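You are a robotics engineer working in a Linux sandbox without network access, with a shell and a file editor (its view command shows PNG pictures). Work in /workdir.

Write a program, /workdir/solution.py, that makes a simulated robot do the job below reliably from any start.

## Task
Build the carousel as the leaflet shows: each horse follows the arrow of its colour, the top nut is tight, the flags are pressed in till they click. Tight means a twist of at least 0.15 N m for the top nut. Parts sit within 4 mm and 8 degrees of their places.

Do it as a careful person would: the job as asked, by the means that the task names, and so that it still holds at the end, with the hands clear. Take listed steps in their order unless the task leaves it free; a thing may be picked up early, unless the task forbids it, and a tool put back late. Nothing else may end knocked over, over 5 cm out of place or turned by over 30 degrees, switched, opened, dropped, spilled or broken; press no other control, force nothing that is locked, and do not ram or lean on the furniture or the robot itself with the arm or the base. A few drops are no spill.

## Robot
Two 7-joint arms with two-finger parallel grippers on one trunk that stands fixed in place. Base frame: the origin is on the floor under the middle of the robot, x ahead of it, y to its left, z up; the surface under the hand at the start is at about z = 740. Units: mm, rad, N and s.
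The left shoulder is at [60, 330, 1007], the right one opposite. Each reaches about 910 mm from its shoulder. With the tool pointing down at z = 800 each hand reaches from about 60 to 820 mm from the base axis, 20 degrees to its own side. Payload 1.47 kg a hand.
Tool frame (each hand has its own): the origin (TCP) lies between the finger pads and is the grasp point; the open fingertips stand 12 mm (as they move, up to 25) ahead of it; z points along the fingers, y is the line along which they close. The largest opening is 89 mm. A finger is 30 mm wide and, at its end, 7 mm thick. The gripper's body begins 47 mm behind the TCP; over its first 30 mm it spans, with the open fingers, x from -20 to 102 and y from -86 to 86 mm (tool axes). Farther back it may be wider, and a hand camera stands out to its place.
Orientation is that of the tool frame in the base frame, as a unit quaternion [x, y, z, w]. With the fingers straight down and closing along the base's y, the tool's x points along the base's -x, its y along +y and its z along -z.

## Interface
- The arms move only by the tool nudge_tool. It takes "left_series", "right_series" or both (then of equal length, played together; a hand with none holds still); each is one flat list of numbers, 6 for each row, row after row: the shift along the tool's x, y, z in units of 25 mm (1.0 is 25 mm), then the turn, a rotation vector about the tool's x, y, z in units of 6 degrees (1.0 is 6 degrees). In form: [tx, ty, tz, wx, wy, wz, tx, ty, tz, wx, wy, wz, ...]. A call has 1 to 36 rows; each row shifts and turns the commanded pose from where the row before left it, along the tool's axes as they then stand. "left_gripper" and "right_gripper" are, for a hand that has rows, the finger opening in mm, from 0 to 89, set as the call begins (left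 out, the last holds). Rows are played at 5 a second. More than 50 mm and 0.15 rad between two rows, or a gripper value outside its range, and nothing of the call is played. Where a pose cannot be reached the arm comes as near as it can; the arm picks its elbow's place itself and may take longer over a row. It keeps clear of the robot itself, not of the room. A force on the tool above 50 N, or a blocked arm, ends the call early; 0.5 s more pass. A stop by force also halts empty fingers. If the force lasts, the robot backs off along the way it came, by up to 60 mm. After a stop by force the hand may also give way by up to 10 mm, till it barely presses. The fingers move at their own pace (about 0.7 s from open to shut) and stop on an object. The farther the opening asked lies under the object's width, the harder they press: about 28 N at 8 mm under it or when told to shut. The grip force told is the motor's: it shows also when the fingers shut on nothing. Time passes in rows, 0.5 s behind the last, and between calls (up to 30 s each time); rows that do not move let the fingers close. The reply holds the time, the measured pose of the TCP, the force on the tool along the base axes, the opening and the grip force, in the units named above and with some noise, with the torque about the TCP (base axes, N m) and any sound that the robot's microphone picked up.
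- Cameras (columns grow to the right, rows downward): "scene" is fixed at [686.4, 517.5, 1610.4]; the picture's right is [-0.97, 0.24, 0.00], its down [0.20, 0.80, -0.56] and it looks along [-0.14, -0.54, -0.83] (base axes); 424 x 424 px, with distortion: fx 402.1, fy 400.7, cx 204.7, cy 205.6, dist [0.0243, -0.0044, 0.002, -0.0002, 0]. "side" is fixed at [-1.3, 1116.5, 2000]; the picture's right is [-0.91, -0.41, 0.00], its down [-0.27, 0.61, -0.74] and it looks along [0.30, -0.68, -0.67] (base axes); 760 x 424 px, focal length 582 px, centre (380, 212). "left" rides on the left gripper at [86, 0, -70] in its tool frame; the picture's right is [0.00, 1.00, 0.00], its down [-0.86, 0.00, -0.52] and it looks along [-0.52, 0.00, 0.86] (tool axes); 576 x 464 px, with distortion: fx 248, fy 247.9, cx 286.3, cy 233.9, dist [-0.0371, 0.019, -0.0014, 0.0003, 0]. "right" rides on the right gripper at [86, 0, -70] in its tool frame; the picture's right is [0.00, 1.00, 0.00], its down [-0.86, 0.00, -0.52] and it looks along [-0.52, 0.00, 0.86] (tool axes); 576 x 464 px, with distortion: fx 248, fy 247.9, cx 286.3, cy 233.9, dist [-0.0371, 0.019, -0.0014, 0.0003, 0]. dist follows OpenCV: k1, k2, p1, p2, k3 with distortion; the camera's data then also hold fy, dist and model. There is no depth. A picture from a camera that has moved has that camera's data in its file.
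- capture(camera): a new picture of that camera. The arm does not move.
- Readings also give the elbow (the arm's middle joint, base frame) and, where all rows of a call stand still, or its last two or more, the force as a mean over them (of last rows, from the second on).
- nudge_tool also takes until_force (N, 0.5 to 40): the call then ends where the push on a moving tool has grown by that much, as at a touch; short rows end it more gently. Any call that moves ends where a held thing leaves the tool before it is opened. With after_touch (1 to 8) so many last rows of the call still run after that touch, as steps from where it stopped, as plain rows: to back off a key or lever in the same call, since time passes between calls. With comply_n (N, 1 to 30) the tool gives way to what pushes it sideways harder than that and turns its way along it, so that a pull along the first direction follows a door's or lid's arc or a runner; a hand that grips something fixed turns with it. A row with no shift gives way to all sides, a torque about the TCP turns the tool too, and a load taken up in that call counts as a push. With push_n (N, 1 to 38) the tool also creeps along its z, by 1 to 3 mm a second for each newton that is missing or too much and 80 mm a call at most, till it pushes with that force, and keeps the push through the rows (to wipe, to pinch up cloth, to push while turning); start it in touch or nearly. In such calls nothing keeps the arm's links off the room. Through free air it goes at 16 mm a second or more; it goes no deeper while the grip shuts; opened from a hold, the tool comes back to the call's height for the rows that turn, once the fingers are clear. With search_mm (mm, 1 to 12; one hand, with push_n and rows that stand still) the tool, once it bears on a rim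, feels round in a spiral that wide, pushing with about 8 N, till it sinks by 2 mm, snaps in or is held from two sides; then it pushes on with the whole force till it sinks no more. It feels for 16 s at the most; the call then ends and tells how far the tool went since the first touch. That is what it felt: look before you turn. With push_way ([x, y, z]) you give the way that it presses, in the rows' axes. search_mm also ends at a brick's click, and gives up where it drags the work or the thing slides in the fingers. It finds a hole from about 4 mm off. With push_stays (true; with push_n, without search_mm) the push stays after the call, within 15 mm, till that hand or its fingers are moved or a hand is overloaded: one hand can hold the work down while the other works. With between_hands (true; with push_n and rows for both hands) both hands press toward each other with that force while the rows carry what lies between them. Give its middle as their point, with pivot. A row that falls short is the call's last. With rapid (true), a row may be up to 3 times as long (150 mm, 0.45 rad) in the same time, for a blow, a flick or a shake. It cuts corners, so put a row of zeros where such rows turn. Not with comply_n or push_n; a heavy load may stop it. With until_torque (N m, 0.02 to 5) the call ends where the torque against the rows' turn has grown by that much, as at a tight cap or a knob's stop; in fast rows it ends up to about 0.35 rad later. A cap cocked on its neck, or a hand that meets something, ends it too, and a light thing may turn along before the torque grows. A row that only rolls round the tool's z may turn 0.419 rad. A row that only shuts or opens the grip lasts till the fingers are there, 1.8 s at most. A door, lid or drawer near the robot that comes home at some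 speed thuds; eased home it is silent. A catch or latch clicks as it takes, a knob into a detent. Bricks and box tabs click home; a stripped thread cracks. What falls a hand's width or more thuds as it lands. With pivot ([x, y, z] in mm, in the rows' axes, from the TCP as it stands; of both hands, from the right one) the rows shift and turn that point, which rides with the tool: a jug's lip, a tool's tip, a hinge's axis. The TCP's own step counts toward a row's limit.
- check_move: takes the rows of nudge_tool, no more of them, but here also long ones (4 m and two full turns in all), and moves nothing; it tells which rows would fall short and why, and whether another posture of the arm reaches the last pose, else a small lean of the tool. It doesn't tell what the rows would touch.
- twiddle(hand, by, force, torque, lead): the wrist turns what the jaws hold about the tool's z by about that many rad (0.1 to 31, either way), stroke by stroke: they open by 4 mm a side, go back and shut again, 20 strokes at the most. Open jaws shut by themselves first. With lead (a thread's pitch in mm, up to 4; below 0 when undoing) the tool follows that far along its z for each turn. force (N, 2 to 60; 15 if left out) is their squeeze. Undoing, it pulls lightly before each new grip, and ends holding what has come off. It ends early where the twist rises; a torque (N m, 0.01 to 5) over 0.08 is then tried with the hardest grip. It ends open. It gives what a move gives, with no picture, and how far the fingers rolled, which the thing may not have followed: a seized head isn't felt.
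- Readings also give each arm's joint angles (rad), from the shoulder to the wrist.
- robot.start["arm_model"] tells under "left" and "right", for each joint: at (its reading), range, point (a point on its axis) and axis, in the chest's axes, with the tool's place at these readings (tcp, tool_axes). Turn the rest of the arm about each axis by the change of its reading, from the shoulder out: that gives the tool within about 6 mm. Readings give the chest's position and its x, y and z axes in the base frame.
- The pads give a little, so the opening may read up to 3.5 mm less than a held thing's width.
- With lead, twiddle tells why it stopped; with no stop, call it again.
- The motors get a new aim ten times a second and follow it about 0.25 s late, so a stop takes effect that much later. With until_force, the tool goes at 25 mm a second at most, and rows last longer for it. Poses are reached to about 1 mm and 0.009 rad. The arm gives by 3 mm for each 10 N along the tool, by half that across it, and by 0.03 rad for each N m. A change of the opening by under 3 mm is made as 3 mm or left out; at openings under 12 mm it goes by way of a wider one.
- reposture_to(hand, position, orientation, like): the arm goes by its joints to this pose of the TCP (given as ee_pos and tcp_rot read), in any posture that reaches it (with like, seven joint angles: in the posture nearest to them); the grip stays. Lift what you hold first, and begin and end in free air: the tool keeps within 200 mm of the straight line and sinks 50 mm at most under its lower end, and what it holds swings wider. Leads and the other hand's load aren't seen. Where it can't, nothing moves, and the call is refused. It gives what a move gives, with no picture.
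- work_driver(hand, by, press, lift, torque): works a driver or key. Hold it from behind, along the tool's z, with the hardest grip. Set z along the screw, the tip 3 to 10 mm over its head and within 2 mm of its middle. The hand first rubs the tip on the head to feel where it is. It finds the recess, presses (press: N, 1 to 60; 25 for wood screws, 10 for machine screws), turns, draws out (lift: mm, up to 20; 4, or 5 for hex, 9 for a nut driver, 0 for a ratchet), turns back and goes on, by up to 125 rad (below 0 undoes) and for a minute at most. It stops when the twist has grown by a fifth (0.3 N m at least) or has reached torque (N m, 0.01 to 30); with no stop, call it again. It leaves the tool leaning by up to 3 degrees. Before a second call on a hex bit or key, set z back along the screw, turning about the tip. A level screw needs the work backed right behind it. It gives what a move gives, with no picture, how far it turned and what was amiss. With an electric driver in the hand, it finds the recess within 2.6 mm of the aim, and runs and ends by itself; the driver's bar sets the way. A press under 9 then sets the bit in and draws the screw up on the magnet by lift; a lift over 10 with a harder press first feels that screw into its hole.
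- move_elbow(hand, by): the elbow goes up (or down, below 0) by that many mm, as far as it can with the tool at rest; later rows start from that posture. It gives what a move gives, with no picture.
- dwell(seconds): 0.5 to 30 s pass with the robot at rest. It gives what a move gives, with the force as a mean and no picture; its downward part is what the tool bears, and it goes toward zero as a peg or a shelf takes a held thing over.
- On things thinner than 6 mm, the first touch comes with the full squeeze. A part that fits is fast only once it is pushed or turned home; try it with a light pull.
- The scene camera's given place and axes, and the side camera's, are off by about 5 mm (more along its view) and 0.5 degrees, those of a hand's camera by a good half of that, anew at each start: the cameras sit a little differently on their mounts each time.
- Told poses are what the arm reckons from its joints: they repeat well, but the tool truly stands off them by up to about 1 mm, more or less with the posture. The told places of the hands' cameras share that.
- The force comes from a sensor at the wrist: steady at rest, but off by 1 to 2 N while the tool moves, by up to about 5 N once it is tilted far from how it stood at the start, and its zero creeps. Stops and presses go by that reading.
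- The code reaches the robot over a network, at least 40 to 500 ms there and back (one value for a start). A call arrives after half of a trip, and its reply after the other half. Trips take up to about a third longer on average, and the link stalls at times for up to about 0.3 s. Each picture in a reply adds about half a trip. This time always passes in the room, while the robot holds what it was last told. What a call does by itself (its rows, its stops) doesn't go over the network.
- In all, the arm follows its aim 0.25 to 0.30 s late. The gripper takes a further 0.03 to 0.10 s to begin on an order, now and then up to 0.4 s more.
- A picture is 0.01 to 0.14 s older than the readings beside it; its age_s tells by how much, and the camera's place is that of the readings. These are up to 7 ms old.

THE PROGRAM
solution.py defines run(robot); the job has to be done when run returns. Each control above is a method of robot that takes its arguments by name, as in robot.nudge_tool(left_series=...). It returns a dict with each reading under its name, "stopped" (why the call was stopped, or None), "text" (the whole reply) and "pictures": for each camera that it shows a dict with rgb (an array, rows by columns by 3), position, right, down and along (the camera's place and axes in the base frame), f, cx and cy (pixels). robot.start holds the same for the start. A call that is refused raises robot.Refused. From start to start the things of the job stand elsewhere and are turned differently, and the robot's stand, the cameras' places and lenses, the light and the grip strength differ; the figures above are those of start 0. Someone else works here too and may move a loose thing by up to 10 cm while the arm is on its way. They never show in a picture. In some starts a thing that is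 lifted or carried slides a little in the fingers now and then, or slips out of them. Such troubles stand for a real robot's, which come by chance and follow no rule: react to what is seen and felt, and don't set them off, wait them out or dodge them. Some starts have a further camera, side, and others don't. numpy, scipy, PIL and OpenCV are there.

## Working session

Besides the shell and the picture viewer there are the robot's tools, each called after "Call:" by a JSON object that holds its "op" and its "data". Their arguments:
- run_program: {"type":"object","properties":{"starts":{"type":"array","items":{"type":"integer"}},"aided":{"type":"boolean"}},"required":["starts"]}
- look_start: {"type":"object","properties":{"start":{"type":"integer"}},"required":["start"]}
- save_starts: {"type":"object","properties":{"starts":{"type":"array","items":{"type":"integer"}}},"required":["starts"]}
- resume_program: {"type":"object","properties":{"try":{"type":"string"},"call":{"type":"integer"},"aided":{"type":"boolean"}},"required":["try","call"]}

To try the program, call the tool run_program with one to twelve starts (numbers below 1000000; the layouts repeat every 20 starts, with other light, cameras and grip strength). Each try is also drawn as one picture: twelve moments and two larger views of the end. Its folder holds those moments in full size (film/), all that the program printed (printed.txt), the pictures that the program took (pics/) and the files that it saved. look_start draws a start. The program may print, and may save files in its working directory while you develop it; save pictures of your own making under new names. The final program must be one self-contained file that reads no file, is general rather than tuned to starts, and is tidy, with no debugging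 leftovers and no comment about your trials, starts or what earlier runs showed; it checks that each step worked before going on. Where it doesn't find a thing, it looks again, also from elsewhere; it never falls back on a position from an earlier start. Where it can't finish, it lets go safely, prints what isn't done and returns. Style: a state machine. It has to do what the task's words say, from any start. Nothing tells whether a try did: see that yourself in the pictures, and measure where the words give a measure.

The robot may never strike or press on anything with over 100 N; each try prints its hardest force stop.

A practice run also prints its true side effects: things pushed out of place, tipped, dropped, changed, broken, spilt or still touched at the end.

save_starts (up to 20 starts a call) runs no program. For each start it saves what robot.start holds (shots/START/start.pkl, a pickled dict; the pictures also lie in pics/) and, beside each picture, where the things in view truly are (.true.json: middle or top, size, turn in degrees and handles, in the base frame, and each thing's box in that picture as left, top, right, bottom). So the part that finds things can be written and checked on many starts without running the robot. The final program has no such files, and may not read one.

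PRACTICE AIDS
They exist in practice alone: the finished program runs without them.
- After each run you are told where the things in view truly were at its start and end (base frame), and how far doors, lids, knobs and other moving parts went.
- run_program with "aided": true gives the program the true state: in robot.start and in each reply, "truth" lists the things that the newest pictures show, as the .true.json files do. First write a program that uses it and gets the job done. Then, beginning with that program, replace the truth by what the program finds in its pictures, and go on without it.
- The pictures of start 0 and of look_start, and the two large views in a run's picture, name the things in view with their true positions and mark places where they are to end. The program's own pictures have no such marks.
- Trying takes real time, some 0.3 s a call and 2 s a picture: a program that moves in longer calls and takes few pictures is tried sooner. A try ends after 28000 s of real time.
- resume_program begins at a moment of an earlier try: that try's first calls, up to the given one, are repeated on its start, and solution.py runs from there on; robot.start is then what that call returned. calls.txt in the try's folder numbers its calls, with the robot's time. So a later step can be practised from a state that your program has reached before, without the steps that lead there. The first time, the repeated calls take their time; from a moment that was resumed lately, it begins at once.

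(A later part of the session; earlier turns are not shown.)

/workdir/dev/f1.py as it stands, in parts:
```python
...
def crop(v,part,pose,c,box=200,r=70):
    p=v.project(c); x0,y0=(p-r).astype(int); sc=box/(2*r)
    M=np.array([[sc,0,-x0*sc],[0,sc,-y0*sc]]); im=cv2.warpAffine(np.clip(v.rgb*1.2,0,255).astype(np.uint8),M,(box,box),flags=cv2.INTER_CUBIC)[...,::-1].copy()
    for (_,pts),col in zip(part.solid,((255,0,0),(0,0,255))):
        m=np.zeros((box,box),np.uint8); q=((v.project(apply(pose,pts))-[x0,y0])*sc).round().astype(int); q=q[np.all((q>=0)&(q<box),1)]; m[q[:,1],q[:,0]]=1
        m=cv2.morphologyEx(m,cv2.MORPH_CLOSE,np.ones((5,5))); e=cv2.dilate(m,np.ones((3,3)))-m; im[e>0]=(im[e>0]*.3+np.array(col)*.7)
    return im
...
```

```bash
cd /workdir; cat dev/tile.py | head -30; python3 - <<'E'
from PIL import Image
ns=[236,239,241,243,252,261,263,270]
W=Image.new('RGB',(4*480,2*480))
for i,n in enumerate(ns):
    im=Image.open(f'/workdir/runs/035_start131/pics/{n}_right.png').crop((166,120,406,360)).resize((480,480),Image.LANCZOS)
    W.paste(im,((i%4)*480,(i//4)*480))
W.save('/workdir/v/t131.png')
E
```

```text
import sys,cv2,numpy as np
# tile.py out scale cols files... (rot180 for hand cams)
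out,sc,cols=sys.argv[1],float(sys.argv[2]),int(sys.argv[3])
ims=[]
for f in sys.argv[4:]:
    crop=None
    if ':' in f: f,c=f.split(':'); crop=list(map(int,c.split(',')))
    i=cv2.imread(f)
    if crop: i=i[crop[1]:crop[3],crop[0]:crop[2]]
    if 'left' in f or 'right' in f: i=i[::-1,::-1]
    i=cv2.resize(np.ascontiguousarray(i),None,fx=sc,fy=sc,interpolation=cv2.INTER_CUBIC)
    cv2.putText(i,f.split('/')[-1],(3,14),0,0.5,(0,255,255),1)
    ims.append(i)
H=max(i.shape[0] for i in ims);W=max(i.shape[1] for i in ims)
ims=[cv2.copyMakeBorder(i,0,H-i.shape[0],0,W-i.shape[1],0) for i in ims]
while len(ims)%cols: ims.append(ims[0]*0)
cv2.imwrite(out,np.vstack([np.hstack(ims[r:r+cols]) for r in range(0,len(ims),cols)]))
```

View /workdir/v/t131.png

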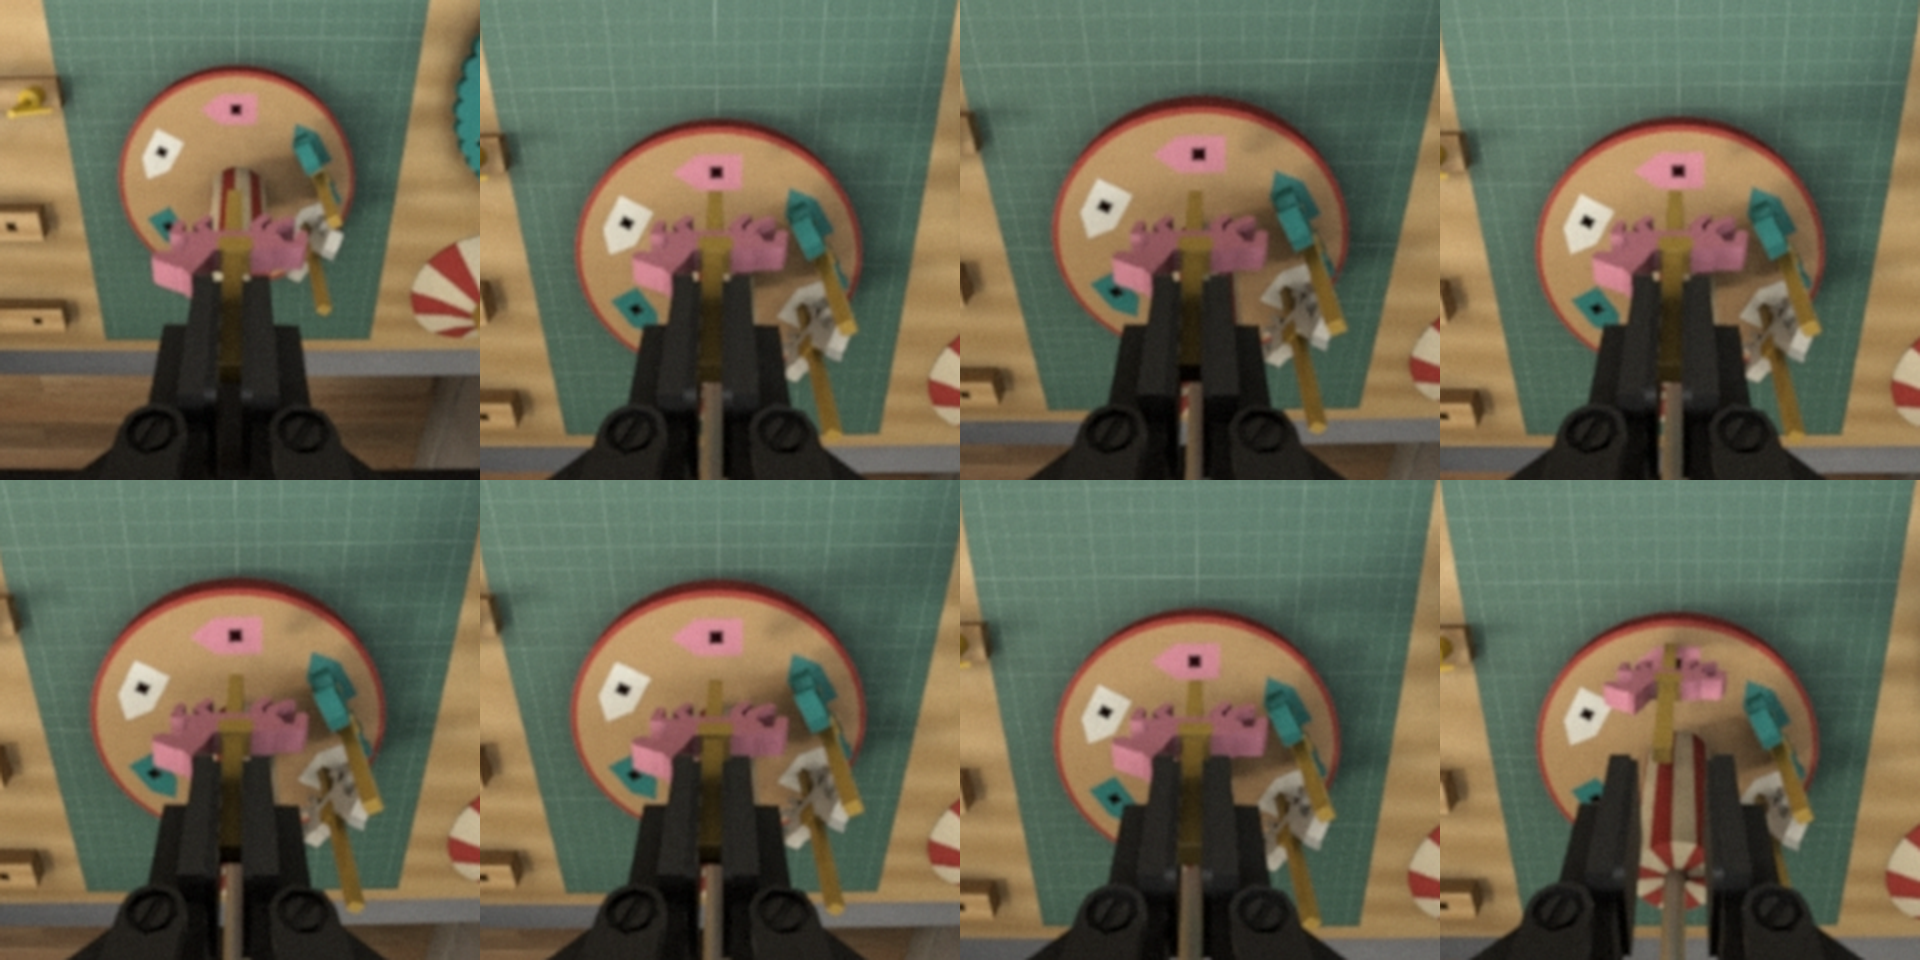

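```bash
cd /workdir; cat src/b_arm.py
```

```text
# ---------------------------------------------------------------- the arms

FINGERS, PALM = 24.7, 47.0
CRUISE, HIGH, SPAN = 1000.0, 1080.0, 645.0


class Trouble(Exception):
    """Something that the job cannot go on from."""


class Slipped(Exception):
    """The part has left the fingers."""


def upright(position, facing):
    """The tool pointing straight down, with its camera toward that bearing."""
    return frame(position, facing) @ np.diag([1.0, -1.0, -1.0, 1.0])


class Link:
    """Calls the robot and keeps its newest readings."""

    def __init__(self, robot):
        self.robot, self.readings = robot, dict(robot.start)

    def call(self, control, **arguments):
        reply = getattr(self.robot, control)(**arguments)
        self.readings.update(reply)
        return reply


class Arm:
    """One arm with its gripper and camera. aim is the pose that it was last told."""

    def __init__(self, link, side):
        self.link, self.side, self.outward = link, side, 1 if side == "left" else -1
        start = link.robot.start
        model, chest = start["arm_model"][side], np.array(start["chest position"])
        self.zero, self.limits = np.array(model["at"]), np.array(model["range"])
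        self.pivots, self.axes = np.array(model["point"]) + chest, np.array(model["axis"])
        self.axes /= np.linalg.norm(self.axes, axis=1, keepdims=True)
        self.shoulder = self.pivots[0]
        self.tool = frame(np.array(model["tcp"]) + chest)
        self.tool[:3, :3] = Rotation.from_matrix(np.array(model["tool_axes"]).T).as_matrix()
        self.wrist = np.sign(self.axes[6] @ self.tool[:3, 2])
        self.mount, self.cast, self.offset = np.zeros(6), np.zeros(2), np.zeros(3)
        self.aim, self.home = self.pose, upright((370, 400 * self.outward, CRUISE), 90 * self.outward)
        picture = start["pictures"][side]
        self.lever = (picture["position"] - self.aim[:3, 3]) @ camera_axes(picture)

    def reading(self, name):
        return np.array(self.link.readings[f"{self.side}_{name}"], float)

    @property
    def pose(self):
        pose = frame(self.reading("ee_pos") - self.offset)
        pose[:3, :3] = Rotation.from_quat(self.reading("tcp_rot")).as_matrix()
        return pose

    def look(self):
        """A new view. The camera is placed by the tool's readings, so that the two always agree."""
        picture = self.link.call("capture", camera=self.side)["pictures"][self.side]
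        position = self.pose[:3, 3] + camera_axes(picture) @ self.lever
        return View({**picture, "position": position}, self.mount, self.cast)

    def forward(self, joints):
        """The tool's pose and the elbow's place at these joint angles."""
        links = np.eye(4)
        turns = Rotation.from_rotvec(self.axes * (joints - self.zero)[:, None]).as_matrix()
        for index, (turn, pivot) in enumerate(zip(turns, self.pivots)):
            if index == 3:
                elbow = apply(links, pivot)
            joint = frame(pivot - turn @ pivot)
            joint[:3, :3] = turn
            links = links @ joint
        return links @ self.tool, elbow

    def posture(self, pose, near=None):
        """Joint angles that reach a pose with the elbow up and hardly swung aside, or None."""
        heading = bearing(pose[:3, 3] - self.shoulder)
        aside = polar(1, heading + 90)

        def errors(joints):
            reached, elbow = self.forward(joints)
            turn = Rotation.from_matrix(reached[:3, :3] @ pose[:3, :3].T).as_rotvec()
            return np.r_[(reached - pose)[:3, 3] / 100, turn, (elbow - self.shoulder) @ aside / 20000]

        forearm = -2.0 * pose[:3, 2] @ aside
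        found = []
        for roll in (-2.0, 2.0):
            seed = [np.radians(heading) * self.axes[0, 2], 0.3, 0, 1.9, forearm, 1.2, roll]
            result = least_squares(errors, seed, bounds=(self.limits + [0.15, -0.15]).T, max_nfev=80)
            if np.linalg.norm(result.fun[:6]) < 0.003 and result.x[5] > 0.3:
                swing = abs(result.fun[6]) * 20000
                found.append((swing + (0 if near is None else 10 * abs(result.x[6] - near[6])), result.x))
        return min(found, key=lambda item: item[0])[1] if found else None

    def jump(self, pose, near=None):
        """Goes by the joints, through free air. Tells whether it could."""
        joints = self.posture(pose, near)
        if joints is None:
            return False
        try:
            self.link.call("reposture_to", hand=self.side, position=(pose[:3, 3] + self.offset).tolist(),
                           orientation=Rotation.from_matrix(pose[:3, :3]).as_quat().tolist(), like=joints.tolist())
        except self.link.robot.Refused:
            return False
        arrived = not self.link.readings["stopped"]
        self.aim = pose if arrived else self.pose
        return arrived

    def rows(self, poses, pace, spin):
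        rows, last = [], self.aim
        for pose in poses:
            turn = Rotation.from_matrix(last[:3, :3].T @ pose[:3, :3]).as_rotvec(degrees=True)
            shift = (pose - last)[:3, 3]
            count = int(np.ceil(max(np.linalg.norm(shift) / pace, np.linalg.norm(turn) / spin, 1) - 1e-6))
            for index in range(count):
                axes = (last @ turned(turn * index / count))[:3, :3]
                rows.append(np.r_[shift @ axes / 25, turn / 6] / count)
            last = pose
        return rows

    def move(self, *poses, pace=40.0, spin=8.0, opening=None, **options):
        """Goes straight through the poses, pace mm and spin degrees a row. Gives why it stopped, or None."""
        rows, self.aim = self.rows(poses, pace, spin), poses[-1]
        if opening is not None:
            options[f"{self.side}_gripper"] = float(opening)
        for first in range(0, len(rows), 36):
            series = {f"{self.side}_series": np.concatenate(rows[first:first + 36]).tolist()}
            reply = self.link.call("nudge_tool", **series, **options)
            stopped = reply["stopped"] or ("out of reach" if "out of reach" in reply["text"] else None)
            if stopped:
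                break
        if stopped or np.linalg.norm((self.pose - self.aim)[:3, 3]) > 4:
            self.aim = self.pose
        if stopped and "left the tool" in stopped:
            raise Slipped
        return stopped

    def press(self, force, rows=5, **options):
        """Pushes with that force where the tool stands. Gives the reply's text."""
        self.move(*[self.aim] * rows, push_n=force, **options)
        self.aim = self.pose
        return self.link.readings["text"]

    def lift(self, height, **options):
        return self.move(shifted(self.aim, height * UP), **options)

    def grip(self, opening):
        self.move(self.aim, self.aim, opening=opening)
        return float(self.reading("opening"))

    def trim(self, pose, point):
        """Takes out the level error that the joints leave at a point of the tool's frame."""
        for _ in range(2):
            left = apply(pose, point) - apply(self.pose, point)
            if np.hypot(*left[:2]) < 0.4:
                break
            self.move(shifted(self.aim, left * [0.6, 0.6, 0]))

    def roll_room(self, way):
        """How many degrees the wrist can still roll about the tool's z, that way."""
        return np.degrees(self.limits[6, 1] - 0.2 - way * self.wrist * self.reading("joint angles")[6])

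    def screw(self, angle, sink=0.0, spin=22.0, **options):
        """Rolls about the tool's z and goes along it by sink. Gives why it stopped, or None."""
        shares = np.linspace(0, 1, int(abs(angle) / spin) + 2)[1:]
        return self.move(*[self.aim @ frame((0, 0, sink * s), angle * s) for s in shares], spin=spin, **options)

    def roll_to(self, pose):
        """The turn about the vertical that leads to a pose within the wrist's range."""
        joints = self.posture(pose, self.reading("joint angles"))
        short = wrap(yaw_of(pose) - yaw_of(self.aim))
        if joints is None:
            return short
        swing = wrap(bearing(pose[:3, 3] - self.shoulder) - bearing(self.aim[:3, 3] - self.shoulder))
        rough = swing - self.wrist * np.degrees(joints[6] - self.reading("joint angles")[6])
        return rough + wrap(short - rough)

    def sweep(self, pose, by=(), **options):
        """Goes to a pose by way of these points, rolling evenly as it goes."""
        corners = np.array([self.aim[:3, 3], *by, pose[:3, 3]])
        lengths = np.r_[0, np.cumsum(np.linalg.norm(np.diff(corners, axis=0), axis=1) + 1e-6)]
        roll = self.roll_to(pose)
        shares = np.linspace(0, 1, int(max(lengths[-1] / 32, abs(roll) / 7.5)) + 2)[1:]
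        path = []
        for share in shares:
            point = [np.interp(share * lengths[-1], lengths, column) for column in corners.T]
            path.append(shifted(pose, point - pose[:3, 3], (share - 1) * roll * UP))
        return self.move(*path, **options)

    def above(self, pose, top=CRUISE):
        """The nearest pose at that height that the arm reaches."""
        out = min(apart(pose, self.shoulder), SPAN + 0.55 * (CRUISE - top))
        spot = np.r_[self.shoulder[:2], top] + polar(out, bearing(pose[:3, 3] - self.shoulder))
        return shifted(pose, spot - pose[:3, 3])

    def reaches(self, pose, top=CRUISE):
        """Tells whether the arm gets to a pose from that height, clear of the other arm and with no wrist flip."""
        wrist = apply(pose, -300 * UP)
        if apart(wrist, self.shoulder) > 750 or apart(wrist, self.home[:3, 3] * [1, -1, 1]) < 190:
            return False
        low = self.posture(pose)
        high = None if low is None else self.posture(self.above(pose, top))
        return high is not None and np.abs(high - low)[4:].max() < 1.0

    def rise(self, top=CRUISE):
        if self.aim[2, 3] < top - 45:
            self.move(self.above(self.aim, top))

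    def travel(self, pose, opening=None, top=CRUISE):
        """Goes up, across by the joints, and down to the pose. Tells whether it could."""
        self.rise(top)
        high = pose if pose[2, 3] >= top - 45 else self.above(pose, top)
        if self.jump(high):
            arrived = True
        elif lean_of(pose) + lean_of(self.aim) < 30:
            arrived = not self.sweep(high)
        else:
            midway = self.above(upright(self.aim[:3, 3], yaw_of(high)), top)
            arrived = self.posture(high) is not None and self.jump(midway) and self.jump(high)
        if arrived and high is not pose:
            self.move(pose, opening=opening)
        return arrived

    def look_round(self, place, height=975.0, turn=0.0, wider=0.0):
        """Views of a place from four sides."""
        ahead = bearing(place - self.shoulder)
        middle = self.shoulder + polar(min(apart(place, self.shoulder) - 8, SPAN - 15), ahead)
        for quarter, tilt in enumerate((15, -10, 0, -10)):
            facing = ahead + (210 + 90 * quarter + turn) * self.outward
            spot = middle + polar(20 + 2 * tilt + wider, facing) + polar(25, facing - 90)
            pose = self.above(upright(spot, facing) @ turned((0, -tilt, 0)), height)
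            if self.travel(pose):
                yield self.look()

    def park(self):
        if apart(self.aim, self.home) > 20:
            self.travel(self.home)


# ---------------------------------------------------------------- room for the hand

Pinch = namedtuple("Pinch", "merit tool way width opening rights arm", defaults=[None])


@lru_cache
def hand(opening):
    """Points throughout the gripper, its camera and the wrist, in the tool's frame."""
    gap = opening / 2
    finger = np.concatenate([block((-15, 15), (gap, gap + 7), (11, FINGERS)),
                             block((-15, 15), (gap, gap + 14), (-45, 11), 6),
                             block((-8, 8), (gap, gap + 34), (-50, -22), 8),
                             block((-8, 8), (gap, gap + 52), (-72, -33), 8)])
    return np.concatenate([finger, finger * [1, -1, 1], block((-24, 37), (-53, 53), (-85, -43), 9),
                           block((37, 115), (-17, 17), (-125, -63), 9), block((-60, 45), (-45, 45), (-280, -79), 14),
                           spun([(120, -330), (120, -280)], 15)])


class Relief:
    """The heights of the things on the table, each widened by a margin."""
    CELL, SIZE = 2.0, 700

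    def __init__(self, points, floor, margin):
        heights = np.full((self.SIZE, self.SIZE), floor, np.float32)
        np.maximum.at(heights, self.cells(points), points[:, 2])
        self.floor, self.heights = floor, cv2.dilate(heights, disk(2 * margin / self.CELL))

    def cells(self, points):
        return tuple(np.clip(points[:, :2] / self.CELL + [0, self.SIZE / 2], 0, self.SIZE - 1).astype(int).T)

    def room(self, pose, points):
        """How far these points of a pose could sink."""
        points = apply(pose, points)
        return float(np.min(points[:, 2] - self.heights[self.cells(points)]))

    @cached_property
    def openness(self):
        """For each cell amid the things: how far it lies from them and from their outer bounds."""
        taken = (self.heights > self.floor + 2).astype(np.uint8)
        amid = cv2.fillConvexPoly(np.zeros_like(taken), cv2.convexHull(cv2.findNonZero(taken)), 1)
        return cv2.distanceTransform(amid - taken, cv2.DIST_L2, 5) * self.CELL

    def clearings(self, near):
        """Free places on the floor, the widest and nearest first."""
        free, found = self.openness.copy(), []
        while free.max() > 30:
            row, column = np.unravel_index(np.argmax(free), free.shape)
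            place = np.array([row * self.CELL, (column - self.SIZE / 2) * self.CELL, self.floor])
            found.append((0.1 * apart(place, near) - min(free.max(), 60), place))
            cv2.circle(free, (int(column), int(row)), int(40 / self.CELL), 0, -1)
        return [place for _, place in sorted(found, key=lambda item: item[0])]

    def gain(self, points, shift):
        """Rates a shift of these points: by how much in the open they end, and how many run into a thing."""
        path = (points + step for step in line(0 * shift, shift, int(np.linalg.norm(shift) / 10) + 1)[1:])
        blocked = max(np.mean(moved[:, 2] < self.heights[self.cells(moved)] - 3) for moved in path)
        return self.openness[self.cells(points + shift)].mean() - 200 * blocked - 0.03 * np.linalg.norm(shift)


def stands(homes):
    """Points on the dowels and racks of these parts; a rack runs on to the next part in line."""
    points = []
    for (part, home), (other, place) in product(homes, repeat=2):
        x, y, _ = np.abs(apply(np.linalg.inv(home), place[:3, 3]))
        if home is place or (part.slender and type(other) is type(part) and 3 * y < x < 100):
            points += [apply(home, part.stand) + share * (place - home)[:3, 3] for share in (0, 1 / 3, 2 / 3)]
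    return np.concatenate(points)


def square_turns(part, pose):
    """The tool's attitudes that shut the fingers square to the part's axis, with the angle between the two."""
    flats = [0, 90, 180, 270] if isinstance(part, Horse) else []
    for roll, angle in product(flats + list(bearing(pose[2, :3]) + np.arange(0, 360, 30)), range(-135, 136, 15)):
        axes = pose @ upright((0, 0, 0), roll) @ turned((0, angle, 0))
        if axes[2, 2] < -0.47 and abs(axes[2, 1]) < 0.42:
            yield axes, angle if roll in flats or not flats else None


def level_turns(pose):
    """The tool's attitudes that shut the fingers level, however the part lies; it may turn between them."""
    for facing, tilt in product(range(0, 360, 10), range(-60, 61, 15)):
        yield upright(pose[:3, 3], facing) @ turned((0, tilt, 0)), None


def rights(part, angle, body):
    """Tells whether a pinch at that angle to the part's axis lets it be stood up or, if slender, be passed on.

    body holds the hand's points in the part's frame."""
    if part.slender:
        return 90 <= abs(angle) <= 120 and body[np.hypot(*body.T[:2]) < 45, 2].max() < part.hold - FINGERS - 2.3
    return abs(angle) <= 60 and body[:, 2].min() > 4 - 0.8 * part.foot


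def pinches(part, pose, turns, tight, wide):
    """The ways to take a part with the tool in these attitudes, the best first.

    tight and wide are the relief with a small and with a large margin."""
    points, found = apply(pose, part.points[::3]), []
    for axes, angle in turns:
        way, options = UP - axes[2, 1] * axes[:3, 1], []
        for (height, width), inset, edge in product(part.pinches, (2.3, 4, 7, 12), (0, -6, 6, -11, 11)):
            tool = shifted(axes, height * pose[:3, 2]) @ frame((edge, 0, inset - FINGERS))
            x, y, z = np.concatenate([apply(np.linalg.inv(tool), points - back * way) for back in (0, 10, 20, 30)]).T
            between = np.r_[y[(np.abs(x) < 16.5) & (z < FINGERS + 1.5)], -width / 2, width / 2]
            square = np.abs(between).max() < width / 2 + 1.5
            if not square:
                tool, width = tool @ frame((0, (between.max() + between.min()) / 2, 0)), round(np.ptp(between))
            for play in (14, 7) if width < 75 and z.min() > 7 - PALM else ():
                body = hand(width + play)
                if all(tight.room(shifted(tool, back * way), body) > 0 for back in (0, 10, 20, 30)):
                    good = square and angle is not None and rights(part, angle, apply(np.linalg.inv(pose) @ tool, body))
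                    merit = (20 * good + 8 * square + 4 * (wide.room(tool, body) > 0) + 0.1 * play - 0.02 * abs(edge)
                             + 0.5 * min(inset, 15 - abs(edge), 7) - 8 * abs(axes[2, 1]) - lean_of(tool) ** 2 / 1500
                             - (angle ** 2 / 1500 if good and not part.slender else 0.05 * width))
                    options.append(Pinch(merit, tool, way, width, width + play, good))
                    break
        found += sorted(options, key=lambda pinch: -pinch.merit)[:1]
    return sorted(found, key=lambda pinch: -pinch.merit)
```

```bash
cd /workdir; cat dev/mk.py; echo ------; cat dev/inject.py; echo ------; cat dev/vt.py | head -40; echo -----; cat dev/rl.py | head -40; echo ----; cat dev/ld.py | head -30; cat runs/035_start131/pics/239_right.json
```

```text
"""mk.py [final] | [run call] [--stop EXPR] [--extra file]"""
import sys,glob,pickle,base64
a=sys.argv[1:]; s=''.join(open(f).read() for f in sorted(glob.glob('/workdir/src/*.py')))
if a[:1]!=['final']:
    s+=open('/workdir/dev/tail.py').read()
    if a and not a[0].startswith('--'):
        r=a[0].split('_'); d=glob.glob(f'/workdir/runs/{int(r[0]):03d}_start{r[1] if r[1:] else "*"}')[0]; st=pickle.load(open(d+'/states.pkl','rb')); n=int(a[1])
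        s+=f'RESUME = ({n}, "{base64.b64encode(st[max(k for k in st if k<=n)]).decode()}")\n'; print(d)
    if '--stop' in a: s+=f'STOP = lambda name, job: {a[a.index("--stop")+1]}\n'
    if '--extra' in a: s+=open(a[a.index('--extra')+1]).read()
open('/workdir/solution.py','w').write(s); compile(s,'s','exec'); print(len(s.split('\n')),'lines')
------

import random
def inject(job, wanted, seed=0):
    """Opens the fingers part-way through the first carry of the wanted steps."""
    rng = random.Random(seed + int(abs(job.link.robot.start["left_ee_pos"][0]) * 10))
    carry, move = Job.carry, Arm.move
    def carry2(self):
        if self.step.tries["dropped"] or not wanted(self): return carry(self)
        self.step.tries["dropped"] = 1
        def move2(arm, *poses, **k):
            if len(poses) < 3: return move(arm, *poses, **k)
            Arm.move = move
            i = rng.randrange(1, len(poses) - 1)
            move(arm, *poses[:i], **k); log("   INJECT at", arm.pose[:3, 3])
            move(arm, *poses[i:i + 3], opening=self.step.part.width + 6, **k)
            arm.grip(0); raise Slipped
        Arm.move = move2
        try: return carry(self)
        finally: Arm.move = move
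    Job.carry = carry2
------
import sys,json,time,glob,re,os
exec(open('/workdir/src/a_vision.py').read())
np.set_printoptions(precision=2,suppress=True,linewidth=200)
def load(f):
    d=json.load(open(f.replace('.png','.json'))); d['rgb']=cv2.imread(f)[...,::-1].copy(); return d
def V(f,mount=np.zeros(6),cast=None):
    p=load(f); return View(p,np.array(mount),np.zeros(2) if cast is None else cast)
def show(v,items,scale=4,box=None,pad=20):
    allp=np.concatenate([v.project(apply(pose,c)) for o,pose in items for _,c in o(apply(np.linalg.inv(pose),v.eye))])
    x0,y0=np.maximum(allp.min(0)-pad,0).astype(int); x1,y1=np.minimum(allp.max(0)+pad,[576,464]).astype(int)
    if box: 
        scale=box/max(x1-x0,y1-y0)
    im=cv2.resize(np.clip(v.rgb[y0:y1,x0:x1]*1.2,0,255).astype(np.uint8),None,fx=scale,fy=scale,interpolation=cv2.INTER_CUBIC)
    T=lambda p:tuple(np.round(((p-[x0,y0]+.5)*scale-.5)*8).astype(int))
    for o,pose in items:
        for _,c in o(apply(np.linalg.inv(pose),v.eye)):
            for p in v.project(apply(pose,c)): cv2.circle(im,T(p),8,(0,0,255),-1,cv2.LINE_AA,3)
        for p in matches(v,o,pose,1.5)[1]: cv2.circle(im,T(p),6,(0,255,0),-1,cv2.LINE_AA,3)
    return im[::-1,::-1,::-1].copy()
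def sheet(ims,cols,out='/workdir/v/a.png'):
    H=max(i.shape[0] for i in ims);W=max(i.shape[1] for i in ims)
    ims=[cv2.copyMakeBorder(i,0,H-i.shape[0],0,W-i.shape[1],0) for i in ims]
    while len(ims)%cols: ims.append(ims[0]*0)
    cv2.imwrite(out,np.vstack([np.hstack(ims[r:r+cols]) for r in range(0,len(ims),cols)]))
def classes(v):
    C=dict(teal=(0,200,200),mat=(0,90,0),white=(255,255,255),pink=(255,120,200),red=(255,0,0),wood=(110,80,50),gold=(200,140,0),yellow=(55,115,0),dark=(0,0,140))
    return np.clip(sum(v.maps[k][...,None]*np.array(c) for k,c in C.items()),0,255).astype(np.uint8)[::-1,::-1,::-1].copy()
def P(p): return f'{p[:3,3]} yaw {yaw_of(p):.1f} lean {np.degrees(p[:2,2])}'
CAM=np.eye(4); CAM[:3,:3]=np.array([[0,1,0],[-0.8564,0,-0.5163],[-0.5163,0,0.8564]]).T; CAM[:3,3]=[86,0,-70]
def tool(v): return v.told@np.linalg.inv(CAM)
def rundir(s):
    r=str(s).split('_'); return glob.glob(f'/workdir/runs/{int(r[0]):03d}_start{r[1] if r[1:] else "*"}')[0]
def picfile(d,n):
    caps=[int(l.split()[0][1:]) for l in open(d+'/log.txt') if ' PIC ' in l]
    fs=sorted((f for f in glob.glob(d+'/pics/*.png') if not os.path.basename(f).startswith('000')),key=lambda f:int(os.path.basename(f).split('_')[0]))
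    return fs[len(fs)-len(caps)+caps.index(n)]
def runview(s,n):
    import pickle
    d=rundir(s); f=picfile(d,n); side='left' if 'left' in f else 'right'
    txt=open(d+'/log.txt').read(); m=re.search('cast '+side+r' \[(.*?)\]',txt)
-----
"""rl.py RUN [from to]: the recoveries"""
import sys,re,glob
r=sys.argv[1].split('_'); a,b=(int(sys.argv[2]),int(sys.argv[3])) if sys.argv[2:] else (0,99999)
for d in sorted(glob.glob(f'/workdir/runs/{int(r[0]):03d}_start{r[1] if r[1:] else "*"}')):
    print('#####',d.split('/')[-1]); n=0; on=False
    for l in open(d+'/log.txt'):
        m=re.match(r'== (\w+) after #(\d+) (.*) (\d+)$',l)
        if m:
            n=int(m.group(2)); st=m.group(1)
            if st=='NEXT': 
                if on and a<=n<=b: print(' DONE')
                on=False
            elif st=='RECOVER' and not on:
                on=True
                if a<=n<=b: print(f'\n* {m.group(3)}',end='')
            if on and a<=n<=b: print(('\n  ' if st in('RECOVER','PICK_UP','SET_DOWN','DRAG','HAND_OVER') else ' ')+f'{st[:4]}#{n}',end='')
        elif l.startswith('  >') and a<=n<=b and (not l.startswith('  > find') or float(l.split()[2])<0.55 or '-f' in sys.argv):
            print(' |',re.sub(r'\.(?=[ \]])','',re.sub(r' +',' ',l[3:].strip())).replace('.0,',',').replace('.0]',']').replace('[ ','['),end='')
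        elif 'REFUSED' in l and a<=n<=b: print(' |',l.strip()[:120],end='')
    print()
----
import sys,time,pickle,io,glob
src=''.join(open('/workdir/src/'+f).read() for f in ('a_vision.py','a_vision2.py','b_arm.py','c_job.py')); exec(src)
np.set_printoptions(precision=1,suppress=True,linewidth=200)
PARTS={p.name:p for p in (BASE,COLUMN,DISC,ROOF,NUT,FLAG,*HORSES.values())}
class R: start=pickle.load(open('/workdir/shots/0/start.pkl','rb'))
def tl(t): return f"tilt {lean_of(t):.0f}@{bearing(-t[:3,2]):.0f} cam{yaw_of(t):.0f}"
def loadjob(run,n):
    r=run.split('_'); d=glob.glob(f'/workdir/runs/{int(r[0]):03d}_start{r[1]}')[0]; st=pickle.load(open(d+'/states.pkl','rb'))
    link=Link(R); arms={s:Arm.__new__(Arm) for s in ('right','left')}
    class U(pickle.Unpickler):
        def persistent_load(s,i): return PARTS[i[1:]] if i[0]=='P' else link if i=='L' else Step if i=='S' else arms[i[1:]]
    name,dd,steps,ad=U(io.BytesIO(st[max(k for k in st if k<=n)])).load()
    job=Job.__new__(Job); job.__dict__.update(dd); job.steps=[]
    for s in steps: job.steps.append(Step(s['part'],s['seat'])); job.steps[-1].__dict__.update(s)
    for a in ad: arms[a['side']].__dict__.update(a)
    return job
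{"position": [730.1, 17.9, 985.3], "right": [-0.0148, -0.9999, -0.0043], "down": [-0.8952, 0.0113, 0.4455], "along": [-0.4454, 0.0105, -0.8952], "f": 248.0, "cx": 286.3, "cy": 233.9, "fy": 247.9, "dist": [-0.0371, 0.019, -0.0014, 0.0003, 0], "model": "radial", "age_s": 0.1}
```

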